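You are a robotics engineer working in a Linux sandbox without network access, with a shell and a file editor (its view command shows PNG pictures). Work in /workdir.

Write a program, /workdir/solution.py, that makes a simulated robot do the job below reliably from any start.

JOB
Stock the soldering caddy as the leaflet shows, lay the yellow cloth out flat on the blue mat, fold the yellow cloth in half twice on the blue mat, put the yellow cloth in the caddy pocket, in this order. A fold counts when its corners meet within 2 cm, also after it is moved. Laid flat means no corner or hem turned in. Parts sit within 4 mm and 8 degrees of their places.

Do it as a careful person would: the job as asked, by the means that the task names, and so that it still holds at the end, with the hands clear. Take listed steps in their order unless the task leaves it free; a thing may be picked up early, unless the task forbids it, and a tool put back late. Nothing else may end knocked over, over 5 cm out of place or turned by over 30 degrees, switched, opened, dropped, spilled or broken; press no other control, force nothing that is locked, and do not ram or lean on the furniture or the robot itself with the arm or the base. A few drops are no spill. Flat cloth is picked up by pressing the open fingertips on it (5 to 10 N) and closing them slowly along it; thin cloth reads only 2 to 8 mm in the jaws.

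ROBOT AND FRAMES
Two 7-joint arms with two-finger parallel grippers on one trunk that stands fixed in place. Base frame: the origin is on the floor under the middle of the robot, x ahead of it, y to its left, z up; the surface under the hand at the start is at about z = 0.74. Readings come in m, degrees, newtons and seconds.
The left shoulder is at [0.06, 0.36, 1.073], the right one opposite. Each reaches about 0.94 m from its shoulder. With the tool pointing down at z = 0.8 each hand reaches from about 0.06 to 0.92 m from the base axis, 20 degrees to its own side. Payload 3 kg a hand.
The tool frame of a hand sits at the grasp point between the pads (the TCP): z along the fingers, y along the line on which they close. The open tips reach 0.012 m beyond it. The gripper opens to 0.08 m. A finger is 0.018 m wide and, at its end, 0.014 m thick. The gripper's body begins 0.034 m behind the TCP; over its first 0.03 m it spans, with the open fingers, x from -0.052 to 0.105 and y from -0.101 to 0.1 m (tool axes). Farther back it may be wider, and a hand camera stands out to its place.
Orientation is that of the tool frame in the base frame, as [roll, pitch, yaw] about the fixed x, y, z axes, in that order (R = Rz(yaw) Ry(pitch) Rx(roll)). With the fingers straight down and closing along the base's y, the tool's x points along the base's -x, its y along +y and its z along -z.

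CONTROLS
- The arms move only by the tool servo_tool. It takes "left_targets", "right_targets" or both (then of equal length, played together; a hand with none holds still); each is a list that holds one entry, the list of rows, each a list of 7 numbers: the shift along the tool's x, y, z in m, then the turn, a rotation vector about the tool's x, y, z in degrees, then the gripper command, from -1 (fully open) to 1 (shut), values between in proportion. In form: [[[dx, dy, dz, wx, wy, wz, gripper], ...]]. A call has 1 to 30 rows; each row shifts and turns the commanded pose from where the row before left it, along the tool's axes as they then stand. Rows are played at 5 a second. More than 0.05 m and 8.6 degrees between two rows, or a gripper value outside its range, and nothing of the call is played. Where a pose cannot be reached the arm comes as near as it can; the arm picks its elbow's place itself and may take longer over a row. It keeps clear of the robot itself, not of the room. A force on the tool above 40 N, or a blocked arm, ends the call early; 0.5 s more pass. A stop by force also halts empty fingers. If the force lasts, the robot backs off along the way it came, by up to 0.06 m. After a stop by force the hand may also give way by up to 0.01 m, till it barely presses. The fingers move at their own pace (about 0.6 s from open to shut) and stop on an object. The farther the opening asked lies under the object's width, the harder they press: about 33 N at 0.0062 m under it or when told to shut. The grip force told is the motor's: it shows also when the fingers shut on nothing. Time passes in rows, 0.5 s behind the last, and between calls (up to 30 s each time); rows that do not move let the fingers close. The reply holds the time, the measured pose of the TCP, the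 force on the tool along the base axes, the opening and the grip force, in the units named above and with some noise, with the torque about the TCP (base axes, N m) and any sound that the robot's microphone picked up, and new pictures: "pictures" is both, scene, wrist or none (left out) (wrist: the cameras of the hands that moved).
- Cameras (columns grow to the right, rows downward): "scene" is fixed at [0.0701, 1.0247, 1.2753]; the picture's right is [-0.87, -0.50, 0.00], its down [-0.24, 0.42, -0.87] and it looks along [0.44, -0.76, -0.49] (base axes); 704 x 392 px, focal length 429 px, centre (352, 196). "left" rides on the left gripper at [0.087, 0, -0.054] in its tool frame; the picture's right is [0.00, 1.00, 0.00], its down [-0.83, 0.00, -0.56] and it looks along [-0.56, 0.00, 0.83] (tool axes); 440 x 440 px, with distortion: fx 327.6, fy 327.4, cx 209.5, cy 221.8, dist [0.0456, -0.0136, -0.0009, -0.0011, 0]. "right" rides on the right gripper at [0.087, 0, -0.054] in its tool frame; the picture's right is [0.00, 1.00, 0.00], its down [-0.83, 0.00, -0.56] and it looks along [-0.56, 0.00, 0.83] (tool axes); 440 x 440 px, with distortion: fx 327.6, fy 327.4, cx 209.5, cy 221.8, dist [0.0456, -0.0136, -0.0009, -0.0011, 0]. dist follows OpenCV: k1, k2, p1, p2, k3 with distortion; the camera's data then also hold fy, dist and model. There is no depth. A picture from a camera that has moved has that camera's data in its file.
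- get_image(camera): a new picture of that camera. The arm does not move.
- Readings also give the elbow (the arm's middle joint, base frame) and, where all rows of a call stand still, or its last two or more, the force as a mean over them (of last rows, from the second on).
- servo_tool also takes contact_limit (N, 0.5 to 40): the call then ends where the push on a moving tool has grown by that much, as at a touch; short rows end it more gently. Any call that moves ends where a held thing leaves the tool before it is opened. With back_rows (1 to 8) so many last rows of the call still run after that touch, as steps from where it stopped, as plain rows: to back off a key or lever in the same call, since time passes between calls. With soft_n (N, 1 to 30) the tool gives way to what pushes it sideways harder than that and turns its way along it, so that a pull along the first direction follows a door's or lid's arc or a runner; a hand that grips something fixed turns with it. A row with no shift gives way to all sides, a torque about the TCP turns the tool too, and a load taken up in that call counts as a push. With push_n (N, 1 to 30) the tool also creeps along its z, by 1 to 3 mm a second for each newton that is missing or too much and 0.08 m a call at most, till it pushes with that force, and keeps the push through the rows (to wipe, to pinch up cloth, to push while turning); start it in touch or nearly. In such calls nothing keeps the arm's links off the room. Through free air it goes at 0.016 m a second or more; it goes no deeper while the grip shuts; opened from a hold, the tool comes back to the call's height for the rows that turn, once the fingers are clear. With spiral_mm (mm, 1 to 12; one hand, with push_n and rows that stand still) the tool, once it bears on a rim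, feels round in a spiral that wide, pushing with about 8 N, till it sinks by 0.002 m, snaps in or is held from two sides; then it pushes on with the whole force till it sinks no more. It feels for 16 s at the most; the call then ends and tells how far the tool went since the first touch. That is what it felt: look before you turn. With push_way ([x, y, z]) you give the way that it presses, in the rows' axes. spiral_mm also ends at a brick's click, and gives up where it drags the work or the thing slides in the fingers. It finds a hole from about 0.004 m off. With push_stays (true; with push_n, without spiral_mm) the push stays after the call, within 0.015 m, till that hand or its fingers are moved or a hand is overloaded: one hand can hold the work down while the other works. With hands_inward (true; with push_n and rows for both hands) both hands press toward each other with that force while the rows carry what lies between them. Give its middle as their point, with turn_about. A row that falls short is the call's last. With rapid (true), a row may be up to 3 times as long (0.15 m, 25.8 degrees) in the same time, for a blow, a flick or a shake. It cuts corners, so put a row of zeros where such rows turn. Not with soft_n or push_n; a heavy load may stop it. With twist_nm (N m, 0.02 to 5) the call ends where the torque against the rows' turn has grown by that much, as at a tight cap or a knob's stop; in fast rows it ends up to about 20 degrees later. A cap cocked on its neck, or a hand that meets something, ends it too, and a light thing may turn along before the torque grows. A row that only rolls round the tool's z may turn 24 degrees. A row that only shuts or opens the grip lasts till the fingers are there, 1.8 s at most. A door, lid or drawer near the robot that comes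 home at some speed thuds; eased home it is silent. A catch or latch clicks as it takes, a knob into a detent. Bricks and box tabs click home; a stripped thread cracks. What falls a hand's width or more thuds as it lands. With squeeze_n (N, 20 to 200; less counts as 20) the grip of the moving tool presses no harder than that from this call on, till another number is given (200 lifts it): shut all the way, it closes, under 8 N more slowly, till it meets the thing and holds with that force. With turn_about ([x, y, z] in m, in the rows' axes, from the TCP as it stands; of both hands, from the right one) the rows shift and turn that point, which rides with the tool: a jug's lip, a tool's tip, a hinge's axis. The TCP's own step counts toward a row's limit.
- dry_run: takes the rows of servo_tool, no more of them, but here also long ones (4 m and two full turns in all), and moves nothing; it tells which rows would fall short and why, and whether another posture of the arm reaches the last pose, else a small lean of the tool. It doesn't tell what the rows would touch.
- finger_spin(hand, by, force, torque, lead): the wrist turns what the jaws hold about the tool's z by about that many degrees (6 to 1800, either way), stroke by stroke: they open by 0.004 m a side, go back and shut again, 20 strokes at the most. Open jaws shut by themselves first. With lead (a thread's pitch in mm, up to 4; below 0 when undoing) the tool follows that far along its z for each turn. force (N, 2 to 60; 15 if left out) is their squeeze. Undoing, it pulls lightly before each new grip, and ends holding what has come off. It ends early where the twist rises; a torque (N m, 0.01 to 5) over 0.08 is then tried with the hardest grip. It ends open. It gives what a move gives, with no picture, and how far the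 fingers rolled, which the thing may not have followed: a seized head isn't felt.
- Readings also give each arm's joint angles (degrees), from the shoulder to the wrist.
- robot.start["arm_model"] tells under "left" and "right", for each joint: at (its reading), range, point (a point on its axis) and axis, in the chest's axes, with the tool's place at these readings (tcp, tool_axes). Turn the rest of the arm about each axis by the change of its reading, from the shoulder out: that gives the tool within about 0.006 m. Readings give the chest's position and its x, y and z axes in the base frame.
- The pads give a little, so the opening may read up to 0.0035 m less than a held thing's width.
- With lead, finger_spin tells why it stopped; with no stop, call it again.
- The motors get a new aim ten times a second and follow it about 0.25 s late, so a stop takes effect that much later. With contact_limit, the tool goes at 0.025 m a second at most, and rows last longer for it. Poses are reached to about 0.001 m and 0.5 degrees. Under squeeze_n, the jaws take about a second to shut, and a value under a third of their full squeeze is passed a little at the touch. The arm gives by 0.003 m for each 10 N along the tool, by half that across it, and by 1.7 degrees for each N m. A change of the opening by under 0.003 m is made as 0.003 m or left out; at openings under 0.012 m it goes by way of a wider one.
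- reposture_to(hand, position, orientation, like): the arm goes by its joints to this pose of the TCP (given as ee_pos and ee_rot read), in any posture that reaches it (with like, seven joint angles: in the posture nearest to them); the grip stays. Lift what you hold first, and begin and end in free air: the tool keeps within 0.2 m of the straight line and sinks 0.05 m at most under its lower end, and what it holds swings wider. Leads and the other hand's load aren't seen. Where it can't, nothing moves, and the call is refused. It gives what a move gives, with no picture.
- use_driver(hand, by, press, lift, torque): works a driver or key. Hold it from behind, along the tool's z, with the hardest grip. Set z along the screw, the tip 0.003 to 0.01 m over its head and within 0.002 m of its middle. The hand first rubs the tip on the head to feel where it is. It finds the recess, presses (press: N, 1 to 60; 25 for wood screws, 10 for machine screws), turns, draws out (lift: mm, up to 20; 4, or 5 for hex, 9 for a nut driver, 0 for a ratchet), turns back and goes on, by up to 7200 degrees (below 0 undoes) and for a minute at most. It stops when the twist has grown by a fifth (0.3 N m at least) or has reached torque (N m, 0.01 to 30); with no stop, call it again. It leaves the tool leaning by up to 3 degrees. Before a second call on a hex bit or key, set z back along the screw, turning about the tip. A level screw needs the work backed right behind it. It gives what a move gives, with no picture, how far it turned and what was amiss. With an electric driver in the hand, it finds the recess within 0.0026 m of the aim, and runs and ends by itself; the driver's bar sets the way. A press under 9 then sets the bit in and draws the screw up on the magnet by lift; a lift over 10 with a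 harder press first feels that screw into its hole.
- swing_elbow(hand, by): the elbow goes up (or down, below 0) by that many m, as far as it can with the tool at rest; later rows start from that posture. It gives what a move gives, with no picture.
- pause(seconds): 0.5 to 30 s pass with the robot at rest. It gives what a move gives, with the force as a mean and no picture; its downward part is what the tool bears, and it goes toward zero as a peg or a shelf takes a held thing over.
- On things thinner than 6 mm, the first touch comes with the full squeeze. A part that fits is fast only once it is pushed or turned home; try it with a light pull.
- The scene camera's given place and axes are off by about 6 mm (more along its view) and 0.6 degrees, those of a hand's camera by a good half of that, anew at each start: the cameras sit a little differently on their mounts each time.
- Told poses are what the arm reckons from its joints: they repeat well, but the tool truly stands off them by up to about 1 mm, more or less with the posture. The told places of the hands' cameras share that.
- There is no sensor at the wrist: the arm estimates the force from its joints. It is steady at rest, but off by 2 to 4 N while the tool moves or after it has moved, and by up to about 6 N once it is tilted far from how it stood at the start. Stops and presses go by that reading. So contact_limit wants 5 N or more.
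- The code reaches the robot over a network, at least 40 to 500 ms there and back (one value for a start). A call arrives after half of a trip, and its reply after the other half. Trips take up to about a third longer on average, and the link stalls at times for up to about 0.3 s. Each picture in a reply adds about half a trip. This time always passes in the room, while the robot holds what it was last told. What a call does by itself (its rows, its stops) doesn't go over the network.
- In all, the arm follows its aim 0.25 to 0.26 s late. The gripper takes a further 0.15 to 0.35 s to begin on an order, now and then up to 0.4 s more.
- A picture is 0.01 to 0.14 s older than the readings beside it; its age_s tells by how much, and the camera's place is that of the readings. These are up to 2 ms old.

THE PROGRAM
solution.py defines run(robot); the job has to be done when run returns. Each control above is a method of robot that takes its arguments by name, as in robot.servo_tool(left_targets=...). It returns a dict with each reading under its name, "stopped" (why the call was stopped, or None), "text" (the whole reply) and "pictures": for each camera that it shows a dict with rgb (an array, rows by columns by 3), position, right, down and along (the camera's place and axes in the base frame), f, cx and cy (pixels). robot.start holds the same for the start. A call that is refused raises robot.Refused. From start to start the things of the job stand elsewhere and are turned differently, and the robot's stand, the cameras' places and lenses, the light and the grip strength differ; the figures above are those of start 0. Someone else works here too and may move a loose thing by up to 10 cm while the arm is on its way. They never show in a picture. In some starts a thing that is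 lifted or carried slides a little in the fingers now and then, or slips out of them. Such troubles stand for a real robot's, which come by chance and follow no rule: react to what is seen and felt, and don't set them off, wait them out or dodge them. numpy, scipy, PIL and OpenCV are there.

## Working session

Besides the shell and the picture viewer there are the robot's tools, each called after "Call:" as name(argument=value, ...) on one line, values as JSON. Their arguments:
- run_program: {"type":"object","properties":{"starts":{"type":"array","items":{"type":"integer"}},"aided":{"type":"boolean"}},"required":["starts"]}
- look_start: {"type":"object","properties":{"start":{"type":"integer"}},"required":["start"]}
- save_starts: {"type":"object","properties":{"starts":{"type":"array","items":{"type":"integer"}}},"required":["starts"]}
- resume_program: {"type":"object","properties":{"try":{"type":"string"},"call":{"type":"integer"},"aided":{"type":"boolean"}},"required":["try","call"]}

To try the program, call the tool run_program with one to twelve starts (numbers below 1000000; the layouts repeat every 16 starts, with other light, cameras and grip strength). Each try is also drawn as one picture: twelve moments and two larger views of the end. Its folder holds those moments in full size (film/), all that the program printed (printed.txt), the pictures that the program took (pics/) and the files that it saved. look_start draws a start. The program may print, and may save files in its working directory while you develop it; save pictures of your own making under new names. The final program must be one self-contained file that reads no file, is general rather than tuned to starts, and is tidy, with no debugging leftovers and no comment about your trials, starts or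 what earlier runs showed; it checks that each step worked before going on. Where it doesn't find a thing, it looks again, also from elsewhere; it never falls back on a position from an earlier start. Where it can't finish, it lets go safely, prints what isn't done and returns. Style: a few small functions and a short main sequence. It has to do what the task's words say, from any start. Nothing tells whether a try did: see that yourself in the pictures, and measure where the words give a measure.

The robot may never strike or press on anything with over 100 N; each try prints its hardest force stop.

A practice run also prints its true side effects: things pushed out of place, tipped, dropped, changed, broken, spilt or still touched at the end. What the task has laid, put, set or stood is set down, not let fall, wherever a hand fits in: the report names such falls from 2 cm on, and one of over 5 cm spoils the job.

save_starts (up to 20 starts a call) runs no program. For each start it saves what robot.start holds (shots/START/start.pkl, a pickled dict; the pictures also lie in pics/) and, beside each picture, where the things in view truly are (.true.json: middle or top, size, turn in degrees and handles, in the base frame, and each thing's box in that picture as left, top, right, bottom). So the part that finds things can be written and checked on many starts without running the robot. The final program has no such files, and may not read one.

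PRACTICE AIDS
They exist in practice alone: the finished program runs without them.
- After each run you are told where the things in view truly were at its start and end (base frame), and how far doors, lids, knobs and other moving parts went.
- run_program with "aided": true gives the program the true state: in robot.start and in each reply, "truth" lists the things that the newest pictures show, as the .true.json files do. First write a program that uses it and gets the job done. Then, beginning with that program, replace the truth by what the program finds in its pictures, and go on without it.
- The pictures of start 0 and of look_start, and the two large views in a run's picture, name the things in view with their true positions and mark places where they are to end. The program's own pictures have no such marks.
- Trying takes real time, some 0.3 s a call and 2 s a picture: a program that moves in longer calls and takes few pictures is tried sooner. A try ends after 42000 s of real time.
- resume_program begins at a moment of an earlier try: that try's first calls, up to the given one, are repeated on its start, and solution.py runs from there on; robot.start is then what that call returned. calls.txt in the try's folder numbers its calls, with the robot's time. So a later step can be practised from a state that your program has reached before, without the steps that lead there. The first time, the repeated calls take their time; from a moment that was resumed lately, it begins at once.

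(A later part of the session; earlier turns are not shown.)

```bash
cd /workdir; sed -n 290,388p src/f_cloth.py; cat src/g_main.py; cat b.sh; cat exp/watch.py exp/e29.py
```

```text
# ---------------------------------------------------------------- the cloth: where to lay it

def room_on_mat(terrain, corners):
    x, y = (corners - terrain.bench.corner).T
    hems = np.linspace(corners, np.roll(corners, 1, 0), 12).reshape(-1, 2)
    room = terrain.room(np.c_[hems, [MAT + 0.003] * len(hems)])
    return min(x.min() - 0.005, y.min() + 0.405, room.min() - 0.012 - np.mean(room < 0))


def carry_margins(terrain, grips, line, stages):
    """The room for both hands at these stages (middle, height, how far they may lean to reach) of laying the cloth."""
    carry = Carry(None, grips)
    for middle, height, lean in stages:
        for g, side in zip(grips, (1, -1)):
            yield lean + reach_left(g.hand, above(middle + toward(line) * carry.half * side, height), turn(UP, line - carry.line) @ g.upright)
        poses = carry.poses(middle, height, line)
        yield 2 * (arms_apart(*poses) - 0.04)
        yield from (2 * terrain.room_for_hand(pose, 0.03) for pose in poses)


def grip_margins(terrain, grips):
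    yield from (g.stretch() - g.calm for g in grips)
    yield 2 * (elbow_room(grips) - 0.04)
    yield from (g.margin(terrain) for g in grips)


def flat_margins(terrain, middle, u):
    """The room for laying the open cloth, for taking its far edge and for taking its middle line."""
    corners = corners_of(middle, u, SIDE, SIDE)
    yield room_on_mat(terrain, corners)
    yield from grip_margins(terrain, sheet_grips(corners))
    grips = edge_grips(*corners[1:3], u)
    yield from grip_margins(terrain, grips)
    yield from carry_margins(terrain, grips, heading(u) + 90, [(middle - u * 0.11, 0.01, 0.06), (middle + u * 0.17, 0.27, 0.12)])


def strip_margins(terrain, middle, u, flat):
    """The room for bringing the cloth from its flat place to a strip along u with its spine on the right, and for taking that up."""
    hem, spine = (middle + across(u) * side * SIDE / 4 for side in (1, -1))
    yield room_on_mat(terrain, corners_of(middle, u, SIDE, SIDE / 2))
    yield 0.075 - heading(u) / 1000
    yield from grip_margins(terrain, strip_grips(hem, spine))
    stages = [(hem + (spine - hem) * s, height, 0.05) for s, height in ((0, 0.11), (0.35, 0.07), (0.7, 0.03), (0.86, 0.008), (1, 0.008))]
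    yield from carry_margins(terrain, sheet_grips(corners_of(*flat, SIDE, SIDE)), heading(u), stages)


def stack_margins(terrain, middle, u):
    """The room for laying the cloth folded twice, from far to near, and for taking it up again."""
    corners = corners_of(middle, u, SIDE / 2, SIDE / 2)
    yield room_on_mat(terrain, corners)
    yield from grip_margins(terrain, stack_grips(corners))
    grips = strip_grips(corners[:2].mean(0) - across(u) * 0.013, corners[2:].mean(0))
    yield from carry_margins(terrain, grips, heading(u) + 90, [(middle + u * 0.16, 0.14, 0.08), (middle - u * 0.06, 0.012, 0.03)])


def best_place(terrain, headings, margins, ahead=0.21):
    """The middle and the direction that leave the most room."""
    best, most = None, -1.0
    for step in (0.02, 0.005):
        centre, angles = (best[0], heading(best[1]) + np.array([-3, 0, 3])) if best else (terrain.bench.corner + [ahead, -0.18], headings)
        for x, y, angle in itertools.product(*[range(-2, 3) if best else sorted(range(-4, 5), key=abs)] * 2, angles):
            place, least = (centre + step * np.array([x, y]), toward(angle)), 1.0
            for margin in margins(terrain, *place):
                least = min(least, margin)
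                if least <= most:
                    break
            else:
                best, most = place, least
    log("  place", best[0] - terrain.bench.corner, heading(best[1]), np.round(list(margins(terrain, *best)), 3))  #DEV
    return best


# ---------------------------------------------------------------- the cloth: laying it flat

def tip_grips(shape, top_only):
    """One-hand grips at the outline's tips, by the edge or on the top layer, each with its tip."""
    for i, hand, side in itertools.product(shape.tips or [0], HANDS, (1, -1)):
        out = shape.line(i - 15, i + 15)[1]
        if top_only:
            yield i, Ridge(hand, shape[i] - out * 0.045, out * side, 2, [0])
        else:
            yield i, Pinch(hand, shape[i] - out * 0.004, out, across(out) * side)


def draw_out(rig, bench, shape, grip):
    """Lifts the cloth with one hand and draws it out on the mat, so that a corner of it trails; tells where the hand was."""
    hand, row = grip.hand, min(0.29, 0.58 - bench.corner[0])
    end, way = (bench.corner + [row, -0.37], toward(-87)) if hand == "right" else (bench.corner + [row - 0.14, -0.07], toward(125))
    if not pinch_up(rig, [grip]):
        return grip.point
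    R = tool(nearest(grip.yaw + heading(way) - heading(grip.normal), easy_yaw(hand, above(end, 0)), 180))
    back = max(s for s in np.arange(0.1, 0.34, 0.02) if s < 0.11 or reach_left(hand, above(end - way * s, 0.36)) > -0.1)
    rig.go({hand: [(above(grip.end, 0.08), None), in_reach(hand, above(shape.middle, 0.3), grip.R), in_reach(hand, above(end - way * back, 0.38), R)]})
    rig.move({hand: [in_reach(hand, above(end - way * back * s, z), R) for s, z in ((0.85, 0.31), (0.55, 0.19), (0.1, 0.045), (0, 0.03))]})
    Carry(rig, [grip]).let_go(way, R[:2, 1] @ way * (grip.upright[:2, 1] @ grip.normal) < 0, 0.03)
    return end + way * BITE / 2

# ---------------------------------------------------------------- the job

def clear_hands(rig):
    """Sets down whatever the hands still hold, and takes them up."""
    holding = [hand for hand in HANDS if rig.opening[hand] < 0.015 and rig.width(hand) > EMPTY]
    if holding:
        rig.move({hand: [(above(rig.pose(hand)[0], 0.025), None)] for hand in holding}, 0.05, contact_limit=7)
        rig.play({hand: [(*rig.pose(hand), rig.width(hand) + 0.02)] * 3 for hand in holding})
    rig.lift(HANDS, CRUISE)


def run(robot):
    rig, undone = Rig(robot), ["stocking the caddy", "laying out, folding and stowing the cloth"]
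    try:
        bench = meet_bench(rig)
        stock(rig, bench)
        undone.pop(0)
        stow_cloth(rig, bench)
    except (Unfinished, robot.Refused) as why:
        print("Not done: %s (%s)." % ("; ".join(undone), why))
        clear_hands(rig)
#!/bin/bash
./build.sh src/a_core.py src/b_view.py exp/dbg.py src/c_parts.py src/d_find.py src/d_bench.py src/d_stock.py src/e_shape.py src/f_cloth.py src/g_main.py "$@"
KEPT=[]; _WAS={}
import pickle as _pk
_look,_heights,_note=look_at_cloth,corner_heights,note_truth
def note_truth(reply):
    _note(reply)
    for t in reply.get('truth') or []:
        if t['name']!='yellow cloth' and 'centre' in t and WATCH[0]:
            c=np.array(t['centre']); d=norm(c-_WAS.setdefault(t['name'],c))
            if d>.003: log('MOVED',t['name'],round(d*1000),'t',reply.get('t')); _WAS[t['name']]=c
WATCH=[0]
def keep(tag,view,shape,corners,pair):
    KEPT.append(0)
    _pk.dump(dict(tag=tag,shot=view.shot,at=view.at,R=view.R,fingers=view.fingers,ring=shape.ring,eye=shape.eye,middle=shape.middle,corners=corners,pair=pair,true=true() if 'yellow cloth' in TRUTH else None),open('keep%03d.pkl'%len(KEPT),'wb'))
def peek(rig,bench,shape,u):
    c=shape.corners(u); out=unit(c[1]-SHOULDER['right'][:2]); keep('top',rig.view('right'),shape,c,[1])
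    rig.travel('right',*in_reach('right',*camera_at(above(c[1]-out*.05,.2),max(heading(out),20),22))); keep('peek',rig.view('right'),shape,c,[1]); log('PEEK',len(KEPT))
def corner_heights(rig,bench,shape,corners):
    h=_heights(rig,bench,shape,corners); t=true(); z=np.array([t[np.argmin(norm(t[:,:2]-c)),2]-MAT for c in corners])
    log('HEIGHTS',len(KEPT),(h*1000).round().astype(int),'true',(z*1000).round().astype(int),'t',rig.now['t']); return h
def look_at_cloth(rig,bench,middle=None,height=.002):
    if middle is None and (rig.now['t']>T_END or _time.time()-_T0>WALL): raise Unfinished('time')
    return _look(rig,bench,middle,height)
def run(robot):
    import traceback
    rig=Rig(robot); note_truth(robot.start); bench=meet_bench(rig)
    log('SETUP',START,(bench.caddy[0].round(4).tolist(),rig.mount['left'].round(4).tolist(),rig.mount['right'].round(4).tolist()))
    if not STOCK:
        for p in bench.parts: p.pose=bench.seat(p,90)
    for step in (stock,stow_cloth)[not STOCK:]:
        WATCH[0]=step is stow_cloth
        try: step(rig,bench); print(step.__name__,'done',rig.now['t'])
        except Unfinished as why: print('UNFINISHED',why); clear_hands(rig)
        except Exception: log(traceback.format_exc()); print('CRASH',step.__name__); clear_hands(rig)
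        say(rig,'END '+step.__name__)
PICS='none'; T_END=2000; WALL=3300; STOCK=0; RELAYS=[4]
_rng=np.random.default_rng(START); _come=come_over
def come_over(rig,grips):
    ok=_come(rig,grips)
    if isinstance(grips[0],Spine): keep('spine',rig.view('left'),LAST[0],None,None)
    return ok
LAST=[0]
def into_pocket(rig,bench,place):
    fails=0; middle,u=place
    while True:
        shape=LAST[0]=look_at_cloth(rig,bench,middle,.005); gaps('TWICE')
        if shape.mismatch(u,SIDE/2,SIDE/2)>.016 or fails>3: return False
        peek(rig,bench,shape,u)
        opt=dict(bite=float(_rng.choice([.021,.027,.033])),clear=float(_rng.choice([-.0015,.0005,.003]))); log('TAKE',opt['bite'],opt['clear'],'t',rig.now['t'])
        grips=take_stack(rig,shape.corners(u),**opt)
        if not grips: fails+=1; continue
        keep('held',rig.view('left'),shape,None,None); gaps('stack')
        if RELAYS[0]:
            RELAYS[0]-=1; carry,line,hem,way=Carry(rig,grips),nearest(heading(-u)+90,80,180),middle+u*SIDE/4,-u
            carry.lift(shape.middle,hem+way*(SECOND_FOLD[0][0]-.003),SECOND_FOLD[0][1]+.008,line)
            stages=[(hem+way*a,h,line,t) for a,h,t in SECOND_FOLD]; carry.move(stages[:3],.12); carry.move(stages[3:],.08); carry.let_go(way,False,.045); log('RELAID'); continue
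        lay_in_pocket(rig,bench,grips,shape.middle)
        shape=look_at_cloth(rig,bench,bench.pocket,HOLE_FLOOR-MAT+.005); gaps('POCKET'); shape.mismatch(toward(0),SIDE/2,SIDE/2); log('  inside',abs(shape.ring-bench.pocket).max()); peek(rig,bench,shape,toward(0))
        if rig.now['t']>T_END-500: raise Unfinished('enough')
        return False
```

```bash
cd /workdir; cat src/e_shape.py; cat exp/dbg.py
```

```text
# ---------------------------------------------------------------- the cloth: its shape

SIDE = 0.295
STEP = 0.002


class Shape:
    """The cloth's outline on the mat as seen from an eye, counterclockwise in even steps, with its tips."""

    def __init__(self, points, eye):
        ring = np.r_[points, points[:1]]
        along = np.r_[0, np.cumsum(norm(np.diff(ring, axis=0)))]
        ring = np.stack([np.interp(np.arange(0, along[-1], STEP), along, c) for c in ring.T], 1)
        area = cv2.contourArea(ring.astype(np.float32), oriented=True)
        self.ring = ndimage.gaussian_filter1d(ring if area > 0 else ring[::-1], 0.7, axis=0, mode="wrap")
        self.area, self.middle, self.eye = abs(area), ring.mean(0), eye
        back, ahead = (np.roll(self.ring, k, 0) - self.ring for k in (12, -12))
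        angle = (heading(back.T) - heading(ahead.T)) % 360
        self.tips = list(np.nonzero((angle == ndimage.minimum_filter1d(angle, 21, mode="wrap")) & (angle < 140))[0])

    def __getitem__(self, index):
        return self.ring[index % len(self.ring)]

    def between(self, i, j):
        return self[np.arange(i, j + np.sign(j - i), np.sign(j - i))]

    def line(self, i, j):
        """A point of the outline between two indices, and the outward normal there."""
        points = self.between(min(i, j), max(i, j))
        half = len(points) // 2
        return points.mean(0), -across(unit(points[-half:].mean(0) - points[:half].mean(0)))

    def waviness(self, i, j):
        points = self.between(i, j)
        return abs((points - points[0]) @ across(unit(points[-1] - points[0]))).max()

    def corner(self, i):
        """Where the hems at a tip would meet, and how much (0 to 1) the tip looks like a flat corner."""
        (a, m), (b, n) = self.line(i - 28, i - 7), self.line(i + 7, i + 28)
        if abs(m @ n) > 0.8:
            return self[i], 0.0
        meet = np.linalg.solve([m, n], [a @ m, b @ n])
        missing = norm(self.between(i - 8, i + 8) - meet).min()
        wavy = sum(self.waviness(i + 2 * s, i + 55 * s) for s in (-1, 1))
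        return meet, np.exp(-(m @ n / 0.33) ** 2 - (missing / 0.012) ** 2 - (wavy / 0.028) ** 2)

    def frame(self, u):
        """The rectangle that the hems lie on: its middle, its direction nearest to u, and its size along and across that."""
        def misfit(x):
            return (abs((self.ring - x[:2]) @ np.c_[toward(x[2]), across(toward(x[2]))]) - x[3:] / 2).max(1)

        angle = nearest(cv2.minAreaRect(np.float32(self.ring * 1000))[2], heading(u), 90)
        x = np.r_[self.middle, angle, np.ptp(self.ring @ np.c_[toward(angle), across(toward(angle))], axis=0) - 0.005]
        for scale in (0.004, 0.0015):
            x = least_squares(misfit, x, loss="cauchy", f_scale=scale, x_scale=[1, 1, 400, 1, 1]).x
        return x[:2], toward(x[2]), x[3:]

    def corners(self, u):
        """Where the hems near each corner would meet, in the order of corners_of."""
        middle, u, size = self.frame(u)
        axes, found = np.c_[u, across(u)], []
        for corner in (corners_of(middle, u, *size) - middle) @ axes:
            inside = (corner - (self.ring - middle) @ axes) * np.sign(corner)
            hems = [inside[(abs(inside[:, 1 - k] - 0.04) < 0.027) & (inside[:, k] < 0.03), k] for k in (0, 1)]
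            found.append(middle + axes @ (corner - np.sign(corner) * [np.percentile(np.r_[hem, 0.03], 30) for hem in hems]))
        return np.array(found)

    def missing(self, corners):
        return np.array([norm(self.ring - corner).min() for corner in corners])

    def ends(self, corners):
        """The points of the outline that lie farthest toward the corners."""
        return self.ring[np.argmax(self.ring @ (corners - self.middle).T, 0)]

    def shortfall(self, corners):
        """How much the shortest hem lacks."""
        return SIDE - norm(self.ends(corners) - np.roll(self.ends(corners), 1, 0)).min()

    def flaw(self):
        """How much (m) a hem or a corner lacks at worst, if the cloth is to lie flat."""
        middle, u, size = self.frame(toward(0))
        missing = self.missing(self.corners(u))
        dent = (size / 2 - abs((self.ring - middle) @ np.c_[u, across(u)])).min(1).max()
        log("  flat?", round(self.area / SIDE ** 2, 3), size, np.round(missing, 3), dent)  #DEV
        return max(*missing, *abs(size - SIDE), 0.75 * dent, (1 - self.area / SIDE ** 2) * 0.22)

    def mismatch(self, u, deep, wide):
        """By how much (m) layers stand out at worst, if the cloth is to be folded to this size; a lack counts for less."""
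        corners = self.corners(u)
        excess = norm(corners - np.roll(corners, -1, 0)) - [deep, wide, deep, wide]
        log("  folded?", (excess * 1000).round(1), "missing", (self.missing(corners) * 1000).round(), round(self.area / deep / wide, 3))  #DEV
        return max(excess.max(), -excess.min() / 3, self.missing(corners).max() / 3, (1 - self.area / deep / wide) / 25)

    def is_folded(self):
        return self.area < 0.6 * SIDE ** 2 and self.area > 0.85 * np.prod(cv2.minAreaRect(np.float32(self.ring))[1])

    def edge(self, start, way):
        """Where the outline lies from a place in the cloth, going one way."""
        ahead = (abs((self.ring - start) @ across(way)) < 0.035) & ((self.ring - start) @ way > 0)
        return start + way * np.percentile((self.ring[ahead] - start) @ way, 40)


def corners_of(middle, u, deep, wide):
    """Near left, far left, far right and near right."""
    return np.array([middle + u * deep / 2 * a + across(u) * wide / 2 * b for a, b in ((-1, 1), (1, 1), (1, -1), (-1, -1))])


def park(rig, bench, hand):
    left_rest = above(np.maximum(bench.corner + [0.18, 0.42], [0.5, 0]), 0.28), tool(-60)
    rig.travel(hand, *(RIGHT_REST if hand == "right" else left_rest))


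def camera_over(middle):
    """The right hand's pose for a look at a place, from as nearly above it as the arm reaches."""
    out = unit(middle - SHOULDER["right"][:2])
    for pitch in range(28, -1, -4):
        pose = camera_at(above(middle - out * 0.37 * np.tan(np.radians(28 - pitch)), 0.37), max(heading(out), 20), pitch)
        if reach_left("right", *pose) > 0.01:
            break
    return pose


def look_at_cloth(rig, bench, middle=None, height=0.002):
    """The cloth's shape, seen from above a place or over the whole free strip, failing that from elsewhere."""
    rig.lift(HANDS, 0.1)
    park(rig, bench, "left")
    wide = [camera_at(above(bench.corner + [0.075, y], 0.47), 0, 10) for y in (-0.2, 0.1, -0.35)]
    for pose in wide if middle is None else [camera_over(middle)] + wide:
        rig.travel("right", *pose)
        view = bench.note(rig.view("right"))
        cl("state" if middle is None else "close")  #DEV
        outlines, _ = cv2.findContours(yellow(view).astype(np.uint8), cv2.RETR_EXTERNAL, cv2.CHAIN_APPROX_NONE)
        if any(cv2.contourArea(outline) > 1500 for outline in outlines):
            return Shape(view.on_level(max(outlines, key=cv2.contourArea)[:, 0], MAT + height)[:, :2], view.at)
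    raise Unfinished("the cloth was not found")


def corner_heights(rig, bench, shape, corners):
    """How high the corners stand: as far up their lines of sight from above as a low view across the cloth shows yellow."""
    ends, ups, heights = shape.ends(corners), np.arange(0, 0.04, 0.0005), np.zeros(4)
    for hand, other, pair in (("left", "right", [2, 3]), ("right", "left", [0, 1])):
        way = unit(corners[pair].mean(0) - shape.middle)
        park(rig, bench, other)
        rig.travel(hand, *in_reach(hand, *camera_at(above(shape.middle - way * 0.13, 0.14), heading(way), -24)))
        view = rig.view(hand)
        keep("low", view, shape, corners, pair)  #DEV
        for i in pair:
            foot = above(ends[i] + unit(shape.middle - ends[i]) * 0.002, 0.002)
            sight = foot + np.outer(ups, (shape.eye - foot) / (shape.eye - foot)[2])
            seen = np.r_[0, ups[sample(yellow(view), view.pixels(sight)) > 0.5], 1]
            heights[i] = seen[np.argmax(np.diff(seen) > 0.004)]
    return heights
import time as _time, os as _os
_T0=_time.time()
_LOG=open('log.txt','w')
try: START=int(_os.getcwd().split('start')[-1])
except Exception: START=0
VAR=START//16
TRUTH={}
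def log(*a):
    print(*[np.round(x,4).tolist() if isinstance(x,(np.ndarray,np.floating,float)) else x for x in a],file=_LOG,flush=True)
def note_truth(reply):
    for t in reply.get('truth') or []: TRUTH[t['name']]=t
def say(rig, tag, hands=HANDS):
    n=rig.now
    log(tag, 't',n['t'], 'real %.0f'%(_time.time()-_T0), *[f"| {h[0]} {n[h+'_ee_pos']} F {n[h+'_ft_force']} w {n[h+'_grip_width']}" for h in hands])
def cl(tag):
    c=TRUTH.get('yellow cloth')
    if c: log(tag,c['own_corners'],'open',c['lies_open'],'top',c['top_z'],{k:v for k,v in c.items() if k not in ('name','centre','corners','own_corners','lies_open','top_z','box')} or '')
TN={'mask bottle':'solder mask bottle','tinner pot':'tip tinner pot','paste jar':'solder paste jar'}
def tell(part, text):
    t=TRUTH.get(TN.get(part.name,part.name))
    if not part.pose: return log('  ',part.name,text,'NOT FOUND',t and t['centre'])
    log('  ',part.name,text,'at',part.pose[0].round(3),'tilt %.0f'%part.tilt(),*(['err',((part.pose[0]-t['centre'])*1000).round(1),'true tilt',t['tilt']] if t else []))
def true(): return np.array(TRUTH['yellow cloth']['own_corners'])
def gaps(tag):
    if 'yellow cloth' not in TRUTH: return
    c=true(); t=TRUTH['yellow cloth']; log(tag,'gaps',(np.sort([norm(c[i]-c[j]) for i in range(4) for j in range(i)])*1000).round().astype(int),'xy',(c[:,:2]*1000).round().astype(int),'z',((c[:,2]-MAT)*1000).round().astype(int),'top',round((t['top_z']-MAT)*1000),'open',t['lies_open'])
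def aimed(grips):
    if 'yellow cloth' not in TRUTH: return
    c=true()[:,:2]; v=unit(grips[0].point-grips[1].point); u=-across(v); q=(c-grips[0].point)@np.c_[u,v]; o=np.argsort(-q[:,1])
    log('AIM off',np.round([-1000*q[o[:2],0].mean(),-1000*q[o[2:],0].mean()],1),'len',np.round(1000*abs(q[o[::2],0]-q[o[1::2],0])),'z',((true()[o,2]-MAT)*1000).round(),'w',grips[0].wide,'open',TRUTH['yellow cloth']['lies_open'])
```

```bash
cd /workdir; cat src/a_core.py
```

```text
import contextlib
import functools
import itertools

import cv2
import numpy as np
from scipy import ndimage
from scipy.optimize import least_squares
from scipy.spatial import ConvexHull
from scipy.spatial.transform import Rotation

HANDS = ("left", "right")
SHOULDER = {"left": np.array([0.06, 0.36, 1.073]), "right": np.array([0.06, -0.36, 1.073])}
LENS = np.array([0.087, 0.0, -0.054])
UP = np.array([0.0, 0.0, 1.0])
DOWN = np.diag([-1.0, 1.0, -1.0])
MAT = 0.74


class Unfinished(Exception):
    """The job can't be taken any further."""


class Snagged(Exception):
    """The arms did not get through with the cloth."""


# ---------------------------------------------------------------- geometry

def unit(v):
    return np.asarray(v, float) / max(np.linalg.norm(v), 1e-12)


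def norm(v):
    return np.linalg.norm(v, axis=-1)


def turn(axis, degrees):
    return Rotation.from_rotvec(unit(axis) * degrees, degrees=True).as_matrix()


def swing(a, b):
    """The least turn that takes one unit vector to another."""
    return turn(np.cross(a, b), np.degrees(np.arctan2(norm(np.cross(a, b)), a @ b)))


def heading(v):
    return np.degrees(np.arctan2(v[1], v[0]))


def toward(degrees):
    return np.array([np.cos(np.radians(degrees)), np.sin(np.radians(degrees))])


def across(v):
    """The level vector a quarter turn to the left of v."""
    return np.array([-v[1], v[0]])


def nearest(angle, to, period=360):
    return to + (angle - to + period / 2) % period - period / 2


def above(xy, height):
    return np.array([xy[0], xy[1], MAT + height])


def compose(a, b):
    """A pose given in the axes of another; a pose is a place and axes."""
    return a[0] + a[1] @ b[0], a[1] @ b[1]


def inverse(pose):
    return -pose[0] @ pose[1], pose[1].T


def shifted(pose, x):
    return pose[0] + x[:3], Rotation.from_rotvec(x[3:]).as_matrix() @ pose[1]


def placed(points, pose):
    return pose[0] + points @ pose[1].T


def raised(pose, by):
    return pose[0] + UP * by, pose[1]


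def angle_between(R, S):
    return np.degrees(Rotation.from_matrix(S.T @ R).magnitude())


def tool(yaw=0.0, pitch=0.0):
    """Fingers down and turned by yaw; a pitch above 0 swings the tips to the camera's side."""
    return turn(UP, yaw) @ turn([0, 1, 0], pitch) @ DOWN


def leaned(R, way, degrees):
    """R with the fingertips swung toward a level direction."""
    return turn([way[1], -way[0], 0], degrees) @ R


def easy_yaw(hand, p):
    """The yaw at which the last wrist joint is in the middle of its range."""
    return heading(p[:2] - SHOULDER[hand][:2]) + (-45 if hand == "left" else 45)


def reach_left(hand, p, R=DOWN):
    """How far inside the arm's reach a pose lies (below 0: outside)."""
    wrist = p - 0.21 * R[:, 2] - SHOULDER[hand]
    return min(0.718 - np.hypot(norm(wrist[:2]) - 0.088, wrist[2]), norm(wrist[:2]) - 0.315)


def in_reach(hand, p, R):
    """The pose, leaned as little as the arm needs to get there."""
    out = unit(p[:2] - SHOULDER[hand][:2])
    tries = (leaned(R, out, lean) for lean in sorted(range(-40, 42, 2), key=abs))
    return p, next((S for S in tries if reach_left(hand, p, S) > 0.004), R)


def tip_depth(R, opening):
    """How far the fingertips reach below the TCP."""
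    return abs(R[2]) @ [0.009, opening / 2 + 0.014, 0.012]


def box(low, high):
    return np.array(list(itertools.product(*zip(low, high))), float)


def circle(radius, z):
    return np.c_[toward(np.arange(0, 360, 10)).T * radius, np.full(36, z)]


def fingers(opening):
    """The corners of both fingers in the tool's axes."""
    side = [(0, 0.012), (0.014, 0.012), (0.027, -0.016), (0.027, -0.034), (0, -0.034)]
    return np.array([[(x, s * (opening / 2 + y), z) for y, z in side for x in (-0.01, 0.01)] for s in (1, -1)])


PALM = [box((-0.023, -0.102, -0.045), (0.023, 0.102, -0.034)), box((-0.03, -0.102, -0.11), (0.03, 0.102, -0.045)),
        box((-0.052, -0.017, -0.088), (0, 0.017, -0.046)), box((0, -0.016, -0.085), (0.116, 0.016, -0.048)),
        np.r_[circle(0.05, -0.27)[::3], circle(0.05, -0.1)[::3]]]


def forearm(hand, p, R):
    """Where the elbow and the wrist are when the elbow is up."""
    shoulder, z = SHOULDER[hand], R[:, 2]
    top = p - 0.21 * z
    wrist = top - 0.088 * unit(top - shoulder - (top - shoulder) @ z * z)
    way, far = unit(wrist - shoulder), norm(wrist - shoulder)
    part = (far ** 2 + 0.327 ** 2 - 0.393 ** 2) / (2 * far)
    return shoulder + part * way + np.sqrt(max(0.327 ** 2 - part ** 2, 0)) * unit(UP - way[2] * way), wrist


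def wrist_bend(hand, p, R):
    """The angle between forearm and tool; the wrist flails where it is small."""
    elbow, wrist = forearm(hand, p, R)
    return np.degrees(np.arccos(unit(wrist - elbow) @ R[:, 2]))


def arm_balls(hand, p, R):
    """Balls (middles, radii) that cover the forearm and the hand."""
    body = np.array([[0, 0, -0.21], [0, 0, -0.15], [0, 0.07, -0.07], [0, -0.07, -0.07], [-0.02, 0, -0.07], [0.095, 0, -0.067]])
    return np.r_[np.linspace(*forearm(hand, p, R), 7), placed(body, (p, R))], np.array([0.06] * 8 + [0.05, 0.032, 0.032, 0.032, 0.022])


def arms_apart(left, right):
    """The clearance between the arms at two poses."""
    (a, r), (b, s) = arm_balls("left", *left), arm_balls("right", *right)
    return (norm(a[:, None] - b) - r[:, None] - s).min()


# ---------------------------------------------------------------- moving

def split(hand, p, R):
    """A pose as place, lean and yaw, in which straight paths stay clear of the wrist's limits."""
    axis = np.cross(-UP, R[:, 2])
    lean = unit(axis) * np.degrees(np.arctan2(norm(axis), -R[2, 2]))
    flat = Rotation.from_rotvec(-lean, degrees=True).as_matrix() @ R @ DOWN
    return np.r_[p, lean[:2], nearest(heading(flat[:, 0]), easy_yaw(hand, p))]


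def join(a):
    return a[:3], Rotation.from_rotvec([a[3], a[4], 0], degrees=True).as_matrix() @ tool(a[5])


class Rig:
    """The robot, moved by poses in the base frame."""

    def __init__(self, robot):
        self.robot, self.now = robot, robot.start
        self.opening = {hand: min(self.width(hand), 0.08) for hand in HANDS}
        self.mount = {hand: np.zeros(6) for hand in HANDS}
        self.keep_off = lambda p, R: p

    def pose(self, hand):
        angles = self.now[hand + "_ee_rot"]
        return np.array(self.now[hand + "_ee_pos"]), Rotation.from_euler("xyz", angles, degrees=True).as_matrix()

    def width(self, hand):
        return self.now[hand + "_grip_width"]

    def view(self, hand):
        reply = self.robot.get_image(camera=hand)
        note_truth(reply)  #DEV
        p, R = self.pose(hand)
        return View(reply["pictures"][hand], self.mount[hand], p + fingers(self.width(hand)) @ R.T)

    def rows(self, hand, track):
        (p, R), rows = self.pose(hand), []
        for q, S, opening in track:
            spin = Rotation.from_matrix(R.T @ S).as_rotvec(degrees=True)
            rows.append([float(v) for v in (*R.T @ (q - p), *spin, np.clip(1 - opening / 0.04, -1, 1))])
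            p, R = q, S
        return [rows]

    def rows_done(self, tracks):
        """How far a call for both hands got; it ends at a row that falls short."""
        off = sum(np.array([norm(p - self.pose(h)[0]) + angle_between(R, self.pose(h)[1]) / 1000 for p, R, _ in track[:30]])
                  for h, track in tracks.items())
        if off[-1] > 0.012: log("  ENDED", self.now["t"], len(off) - np.argmin(off[::-1]), len(off), off.min())  #DEV
        return len(off) - (np.argmin(off[::-1]) if off[-1] > 0.012 else 0)

    def play(self, tracks, **options):
        """Plays one (place, axes, opening) per row and hand; tells why it was stopped, if it was."""
        shortfalls = 0
        while any(tracks.values()):
            tracks = self.steps(tracks, 0.249, 8)
            self.now = self.robot.servo_tool(**{h + "_targets": self.rows(h, track[:30]) for h, track in tracks.items()}, **options)
            done = self.rows_done(tracks) if len(tracks) > 1 and not self.now["stopped"] and "push_n" not in options else 30
            shortfalls += 1 if done < min(len(next(iter(tracks.values()))), 30) else 0.3
            self.opening.update({h: track[:done][-1][2] for h, track in tracks.items()})
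            tracks = {h: track[done:] for h, track in tracks.items()}
            note_truth(self.now)  #DEV
            if self.now["stopped"]: log("  STOP", self.now["t"], self.now["stopped"][:90])  #DEV
            if self.now["stopped"] or shortfalls > 3.5:
                return self.now["stopped"] or "the arms fell short"

    def steps(self, ways, speed, degrees=7):
        """Rows through each hand's goals (place, axes or None[, opening]), the hands keeping step."""
        at = {h: np.r_[split(h, *self.pose(h)), self.opening[h]] for h in ways}
        tracks = {h: [] for h in ways}
        for goals in zip(*ways.values()):
            to = {h: np.r_[np.r_[g[0], at[h][3:6]] if g[1] is None else split(h, *g[:2]), g[2] if g[2:] else at[h][6]]
                  for h, g in zip(ways, goals)}
            steps = max(max(norm((to[h] - at[h])[:3]) * 5 / speed, norm((to[h] - at[h])[3:6]) / degrees - 0.01, 1) for h in ways)
            for s, h in itertools.product(np.linspace(0, 1, int(np.ceil(steps)) + 1)[1:], ways):
                a = at[h] + s * (to[h] - at[h])
                tracks[h].append((*join(a), a[6]))
            at = to
        return tracks

    def tracks(self, ways, speed):
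        """The steps through the goals, bent round what is in the way."""
        return self.steps({h: [(self.keep_off(p, R), R, opening) for p, R, opening in track]
                           for h, track in self.steps(ways, speed).items()}, 0.245)

    def move(self, ways, speed=0.2, **options):
        return self.play(self.tracks(ways, speed), **options)

    def is_at(self, hand, p, R, gap=0.003, degrees=1.5):
        q, S = self.pose(hand)
        return norm(q - p) < gap and angle_between(R, S) < degrees

    def go(self, ways, speed=0.24):
        """Moves through free air and makes up for what fell short; tells whether the hands got there."""
        ends = {h: [track[-1]] for h, track in self.tracks(ways, speed).items()}
        for attempt in range(3):
            if self.move(ends if attempt else ways, speed):
                return False
            if all(self.is_at(h, *ends[h][0][:2]) for h in ends):
                return True
            log("  SHORT", self.now["t"], {h: np.round(split(h, *self.pose(h)) - split(h, *ends[h][0][:2]), 3).tolist() for h in ends})  #DEV
        return False

    def can_reach(self, ways):
        """Whether the arms get through the goals, each other and their own limits counted."""
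        tracks = {h: track[(len(track) - 1) % 4::4] for h, track in self.tracks(ways, 0.24).items()}
        try:
            text = self.robot.dry_run(**{h + "_targets": self.rows(h, track[-30:]) for h, track in tracks.items()})["text"]
        except self.robot.Refused:
            return False
        if "every row is in reach" not in text: log("  dry", text[:400].replace("\n", " "))  #DEV
        return "every row is in reach" in text

    def unwind(self, hand, goal=None):
        """Brings an elbow that has swung aside back up, or a stuck arm to its goal; the hand must be in free air."""
        angles, (p, R) = self.now[hand + "_joint angles"], goal or self.pose(hand)
        if abs(angles[2]) < 25 and (abs(angles[4]) < 25 or R[2, 2] > -0.95) and self.is_at(hand, p, R, 0.02, 8):
            return
        side, out = 1 if hand == "right" else -1, heading(p[:2] - SHOULDER[hand][:2])
        like = [side * out, 0, 0, 120, 0, 60, side * (out - split(hand, p, R)[5])]
        with contextlib.suppress(self.robot.Refused):
            self.now = self.robot.reposture_to(hand=hand, position=p.tolist(), like=[float(a) for a in like],
                                               orientation=Rotation.from_matrix(R).as_euler("xyz", degrees=True).tolist())
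            log("  unwind", hand, angles, self.now[hand + "_joint angles"])  #DEV

    def travel(self, hand, p, R):
        """Takes the empty hand to a pose high over the bench, keeping it off its shoulder."""
        here, out = self.pose(hand)[0], self.pose(hand)[0] - SHOULDER[hand]
        clear = here + np.r_[unit(out[:2]) * max(0.42 - norm(out[:2]), 0), max(MAT + 0.16 - here[2], 0)]
        self.go({hand: [(clear, None)] * bool(norm(clear - here) > 0.01) + [(p, R, 0.08)]})
        self.unwind(hand, (p, R))

    def lift(self, hands, height):
        """Takes the hands straight up to at least this height over the mat."""
        self.move({h: [(np.maximum(self.pose(h)[0], [-9, -9, MAT + height]), None)] for h in hands})
```

```bash
cd /workdir; cat t_place.py; cat t_ter.py | head -30; cat ed.py; cp src/f_cloth.py src/f_cloth_049.py; cp src/e_shape.py src/e_shape_049.py; grep -h "place" runs/049_start75[2-9]*/log.txt runs/049_start76*/log.txt 2>/dev/null | cut -c1-150 | head -40; ls runs | tail -3
```

```text
from t_ter import *
S.log=lambda *a: print('  ',a[1].round(3),round(a[2]),int(a[3].min()*1000),np.argsort(a[3])[:2].tolist(),end='')
ims=[]
for s in STARTS:
    t0=terrain(s); b=t0.bench
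    ter=S.Terrain(b,b.solids(),10); print(s%16,b.corner.round(2),end='')
    a=S.best_place(ter,range(0,31,5),S.flat_margins); r=S.best_place(ter,range(35,66,5),functools.partial(S.strip_margins,flat=a)); k=S.best_place(ter,range(0,41,10),S.stack_margins,.27); print()
    im=cv2.applyColorMap(np.uint8(np.clip((ter.heights-.74)*2000,0,255)),cv2.COLORMAP_JET)
    for p,col,w in ((a,(255,255,255),(1,1)),(r,(0,255,0),(1,.5)),(k,(0,255,255),(.5,.5))): cv2.polylines(im,[np.int32(b.cells(S.corners_of(*p,S.SIDE*w[0],S.SIDE*w[1]))[:,::-1])],True,col)
    im=im[::-1,::-1][20:340,330:].copy(); cv2.putText(im,str(s%16),(5,300),0,.8,(255,255,255),2); ims.append(im)
cv2.imwrite('v/m.png',np.vstack([np.hstack(ims[i:i+4]) for i in (0,4,8)]))
# terrains of run 039 (cached in v/free.pkl)
from off import *
import pickle,functools
@functools.cache
def terrain(s):
    T=start_truth(s); bc=T['caddy board']['centre']; c=(np.array([bc[0],bc[1]+.035,.772]),np.eye(3)); run='runs/039_start%d'%s
    b=S.Bench(c,S.leaflet_parts(),[wview(pics('runs/048_start736','left')[1])]); b.grey=np.array([90.,90,90])
    F=pickle.load(open('v/free.pkl','rb')) if os.path.exists('v/free.pkl') else {}
    if s not in F:
        R=pics(run)[1:]; w=[f for f in R[3:] if view(f).at[2]>1.19][:1]
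        for f in pics(run,'left')[1:2]+pics(run,'left')[5:8]+w: b.note(wview(f))
        F[s]=b.free; pickle.dump(F,open('v/free.pkl','wb'))
    b.free=F[s].copy()
    for p in b.parts: p.pose=b.seat(p,90)
    return S.Terrain(b,b.solids())
STARTS=[640,641,642,643,644,646,648,650,651,652,653,655]
def sub(f,a,b,n=1):
    s=open(f).read(); assert s.count(a)>=1,(f,a); assert n==0 or s.count(a)==n,(f,a,s.count(a)); open(f,'w').write(s.replace(a,b))
def swap(f,name,new):
    """replace a top-level function or a method (by its def line's start)"""
    import re
    s=open(f).read(); i=s.index(name); i=s.rfind('\n',0,i)+1; ind=len(s[i:])-len(s[i:].lstrip(' '))
    m=re.search(r'\n+(?= {0,%d}[^ \n])'%ind,s[i:]); j=i+m.start() if m else len(s.rstrip('\n'))
    open(f,'w').write(s[:i]+new.strip('\n')+s[j:])
  place [0.195, -0.205] 13.0 [0.013, 0.234, 0.076, 0.173, 0.061, 0.076, 0.514, 0.41, 0.213, 0.011, 0.089, 0.19, 0.212, 0.19, 0.154, 0.254, 0.093, 0.17
  place [0.155, -0.195] 62.0 [0.016, 0.013, 0.25, 0.135, 0.101, 0.067, 0.049, 0.166, 0.104, 0.198, 0.423, 0.721, 0.114, 0.15, 0.198, 0.3, 0.656, 0.06,
  place [0.21, -0.22] 20.0 [0.09, 0.483, 0.264, 0.044, 0.054, 0.045, 0.08, 0.135, 0.079, 0.082, 0.086, 0.117, 0.266, 0.075, 0.128, 0.106]
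  place [0.2, -0.21] 18.0 [0.009, 0.13, 0.041, 0.188, 0.065, 0.041, 0.406, 0.377, 0.227, 0.009, 0.068, 0.285, 0.173, 0.208, 0.186, 0.226, 0.199, 0.209
  place [0.195, -0.205] 42.0 [0.031, 0.033, 0.168, 0.097, 0.101, 0.105, 0.077, 0.188, 0.103, 0.195, 0.206, 0.753, 0.136, 0.123, 0.197, 0.096, 0.695, 0
  place [0.25, -0.22] 40.0 [0.081, 0.424, 0.302, 0.044, 0.104, 0.054, 0.216, 0.115, 0.075, 0.07, 0.082, 0.186, 0.231, 0.075, 0.22, 0.128]
  place [0.24, -0.205] 0.0 [0.043, 0.153, 0.048, 0.198, 0.065, 0.048, 0.467, 0.381, 0.234, 0.05, 0.045, 0.296, 0.173, 0.234, 0.11, 0.281, 0.126, 0.204
  place [0.21, -0.195] 32.0 [0.041, 0.043, 0.137, 0.098, 0.101, 0.103, 0.092, 0.185, 0.154, 0.148, 0.22, 0.818, 0.136, 0.156, 0.153, 0.221, 0.717, 0.0
  place [0.27, -0.18] 20.0 [0.071, 0.346, 0.268, 0.044, 0.121, 0.084, 0.166, 0.108, 0.075, 0.073, 0.222, 0.241, 0.258, 0.075, 0.048, 0.184]
  place [0.205, -0.205] 13.0 [0.015, 0.176, 0.019, 0.285, 0.061, 0.018, 0.446, 0.32, 0.211, 0.019, 0.078, 0.237, 0.124, 0.182, 0.154, 0.254, 0.162, 0.
  place [0.215, -0.21] 57.0 [0.031, 0.018, 0.239, 0.089, 0.101, 0.078, 0.052, 0.172, 0.023, 0.272, 0.296, 0.701, 0.12, 0.072, 0.285, 0.184, 0.601, 0.0
  place [0.23, -0.2] 20.0 [0.091, 0.424, 0.182, 0.044, 0.112, 0.064, 0.155, 0.215, 0.075, 0.044, 0.068, 0.178, 0.186, 0.075, 0.088, 0.144]
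  place [0.22, -0.21] 23.0 [0.002, 0.111, 0.007, 0.279, 0.067, 0.007, 0.36, 0.303, 0.202, 0.006, 0.043, 0.278, 0.112, 0.168, 0.21, 0.204, 0.253, 0.282
  place [0.26, -0.24] 52.0 [0.003, 0.023, 0.217, 0.077, 0.101, 0.087, 0.059, 0.181, 0.001, 0.258, 0.137, 0.612, 0.127, 0.046, 0.279, 0.02, 0.513, 0.07
  place [0.24, -0.23] 40.0 [0.071, 0.417, 0.198, 0.044, 0.094, 0.044, 0.268, 0.232, 0.075, 0.078, 0.088, 0.197, 0.197, 0.075, 0.24, 0.108]
  place [0.26, -0.205] 10.0 [0.029, 0.214, 0.043, 0.222, 0.061, 0.028, 0.496, 0.369, 0.219, 0.026, 0.036, 0.211, 0.168, 0.198, 0.142, 0.244, 0.109, 0.
  place [0.205, -0.2] 52.0 [0.025, 0.023, 0.222, 0.071, 0.101, 0.086, 0.058, 0.177, 0.024, 0.21, 0.293, 0.738, 0.124, 0.066, 0.25, 0.197, 0.636, 0.069
  place [0.31, -0.22] 20.0 [0.09, 0.484, 0.264, 0.044, 0.053, 0.044, 0.08, 0.135, 0.079, 0.08, 0.118, 0.116, 0.266, 0.075, 0.128, 0.104]
  place [0.19, -0.2] 10.0 [0.014, 0.234, 0.043, 0.247, 0.055, 0.03, 0.51, 0.353, 0.206, 0.015, 0.087, 0.186, 0.159, 0.177, 0.138, 0.274, 0.098, 0.233,
  place [0.155, -0.195] 62.0 [0.015, 0.013, 0.265, 0.085, 0.101, 0.052, 0.044, 0.163, 0.042, 0.264, 0.442, 0.819, 0.113, 0.093, 0.268, 0.332, 0.702, 0
  place [0.23, -0.18] 20.0 [0.071, 0.474, 0.236, 0.044, 0.062, 0.081, 0.099, 0.166, 0.075, 0.06, 0.154, 0.128, 0.239, 0.075, 0.052, 0.192]
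  place [0.22, -0.2] 10.0 [0.019, 0.183, 0.021, 0.285, 0.055, 0.021, 0.462, 0.329, 0.221, 0.018, 0.076, 0.238, 0.128, 0.197, 0.138, 0.274, 0.144, 0.25
  place [0.215, -0.21] 57.0 [0.031, 0.018, 0.237, 0.088, 0.101, 0.08, 0.052, 0.174, 0.022, 0.272, 0.34, 0.7, 0.122, 0.071, 0.285, 0.23, 0.601, 0.067, 
  place [0.25, -0.18] 20.0 [0.071, 0.416, 0.197, 0.044, 0.119, 0.086, 0.153, 0.195, 0.075, 0.044, 0.052, 0.184, 0.202, 0.075, 0.051, 0.192]
  place [0.22, -0.21] 23.0 [0.002, 0.11, 0.006, 0.279, 0.067, 0.006, 0.359, 0.302, 0.202, 0.009, 0.044, 0.278, 0.111, 0.168, 0.21, 0.207, 0.254, 0.283
  place [0.21, -0.23] 68.0 [0.011, 0.007, 0.191, 0.048, 0.101, 0.066, 0.047, 0.25, -0.003, 0.269, 0.272, 0.642, 0.202, 0.048, 0.284, 0.154, 0.541, 0.1
  place [0.23, -0.22] 30.0 [0.084, 0.386, 0.157, 0.044, 0.105, 0.044, 0.25, 0.251, 0.075, 0.044, 0.049, 0.223, 0.159, 0.075, 0.172, 0.108]
  place [0.26, -0.205] 10.0 [0.029, 0.214, 0.043, 0.222, 0.061, 0.03, 0.495, 0.369, 0.22, 0.029, 0.036, 0.212, 0.168, 0.198, 0.142, 0.248, 0.11, 0.217
  place [0.2, -0.205] 57.0 [0.019, 0.018, 0.225, 0.073, 0.101, 0.08, 0.053, 0.187, 0.026, 0.226, 0.432, 0.731, 0.135, 0.072, 0.25, 0.332, 0.624, 0.081
  place [0.21, -0.22] 20.0 [0.047, 0.429, 0.166, 0.044, 0.106, 0.047, 0.159, 0.236, 0.075, 0.261, 0.218, 0.174, 0.169, 0.075, 0.128, 0.112]
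  place [0.22, -0.2] 7.0 [0.025, 0.224, 0.025, 0.285, 0.055, 0.022, 0.504, 0.328, 0.213, 0.021, 0.081, 0.199, 0.131, 0.185, 0.126, 0.283, 0.102, 0.257
  place [0.19, -0.2] 60.0 [0.021, 0.015, 0.259, 0.068, 0.101, 0.058, 0.045, 0.166, 0.019, 0.275, 0.399, 0.745, 0.116, 0.07, 0.285, 0.289, 0.644, 0.063
  place [0.25, -0.22] 20.0 [0.09, 0.491, 0.218, 0.044, 0.045, 0.046, 0.097, 0.193, 0.075, 0.149, 0.171, 0.113, 0.22, 0.075, 0.132, 0.112]
  place [0.235, -0.205] 8.0 [0.03, 0.199, 0.053, 0.198, 0.061, 0.053, 0.491, 0.388, 0.234, 0.031, 0.068, 0.237, 0.181, 0.226, 0.138, 0.264, 0.109, 0.1
  place [0.19, -0.2] 50.0 [0.025, 0.025, 0.201, 0.103, 0.101, 0.093, 0.065, 0.183, 0.084, 0.198, 0.296, 0.792, 0.129, 0.117, 0.198, 0.21, 0.671, 0.073
  place [0.27, -0.22] 20.0 [0.09, 0.45, 0.265, 0.044, 0.086, 0.046, 0.1, 0.125, 0.075, 0.121, 0.145, 0.147, 0.263, 0.075, 0.128, 0.112]
049_start761
049_start762
049_start763
```

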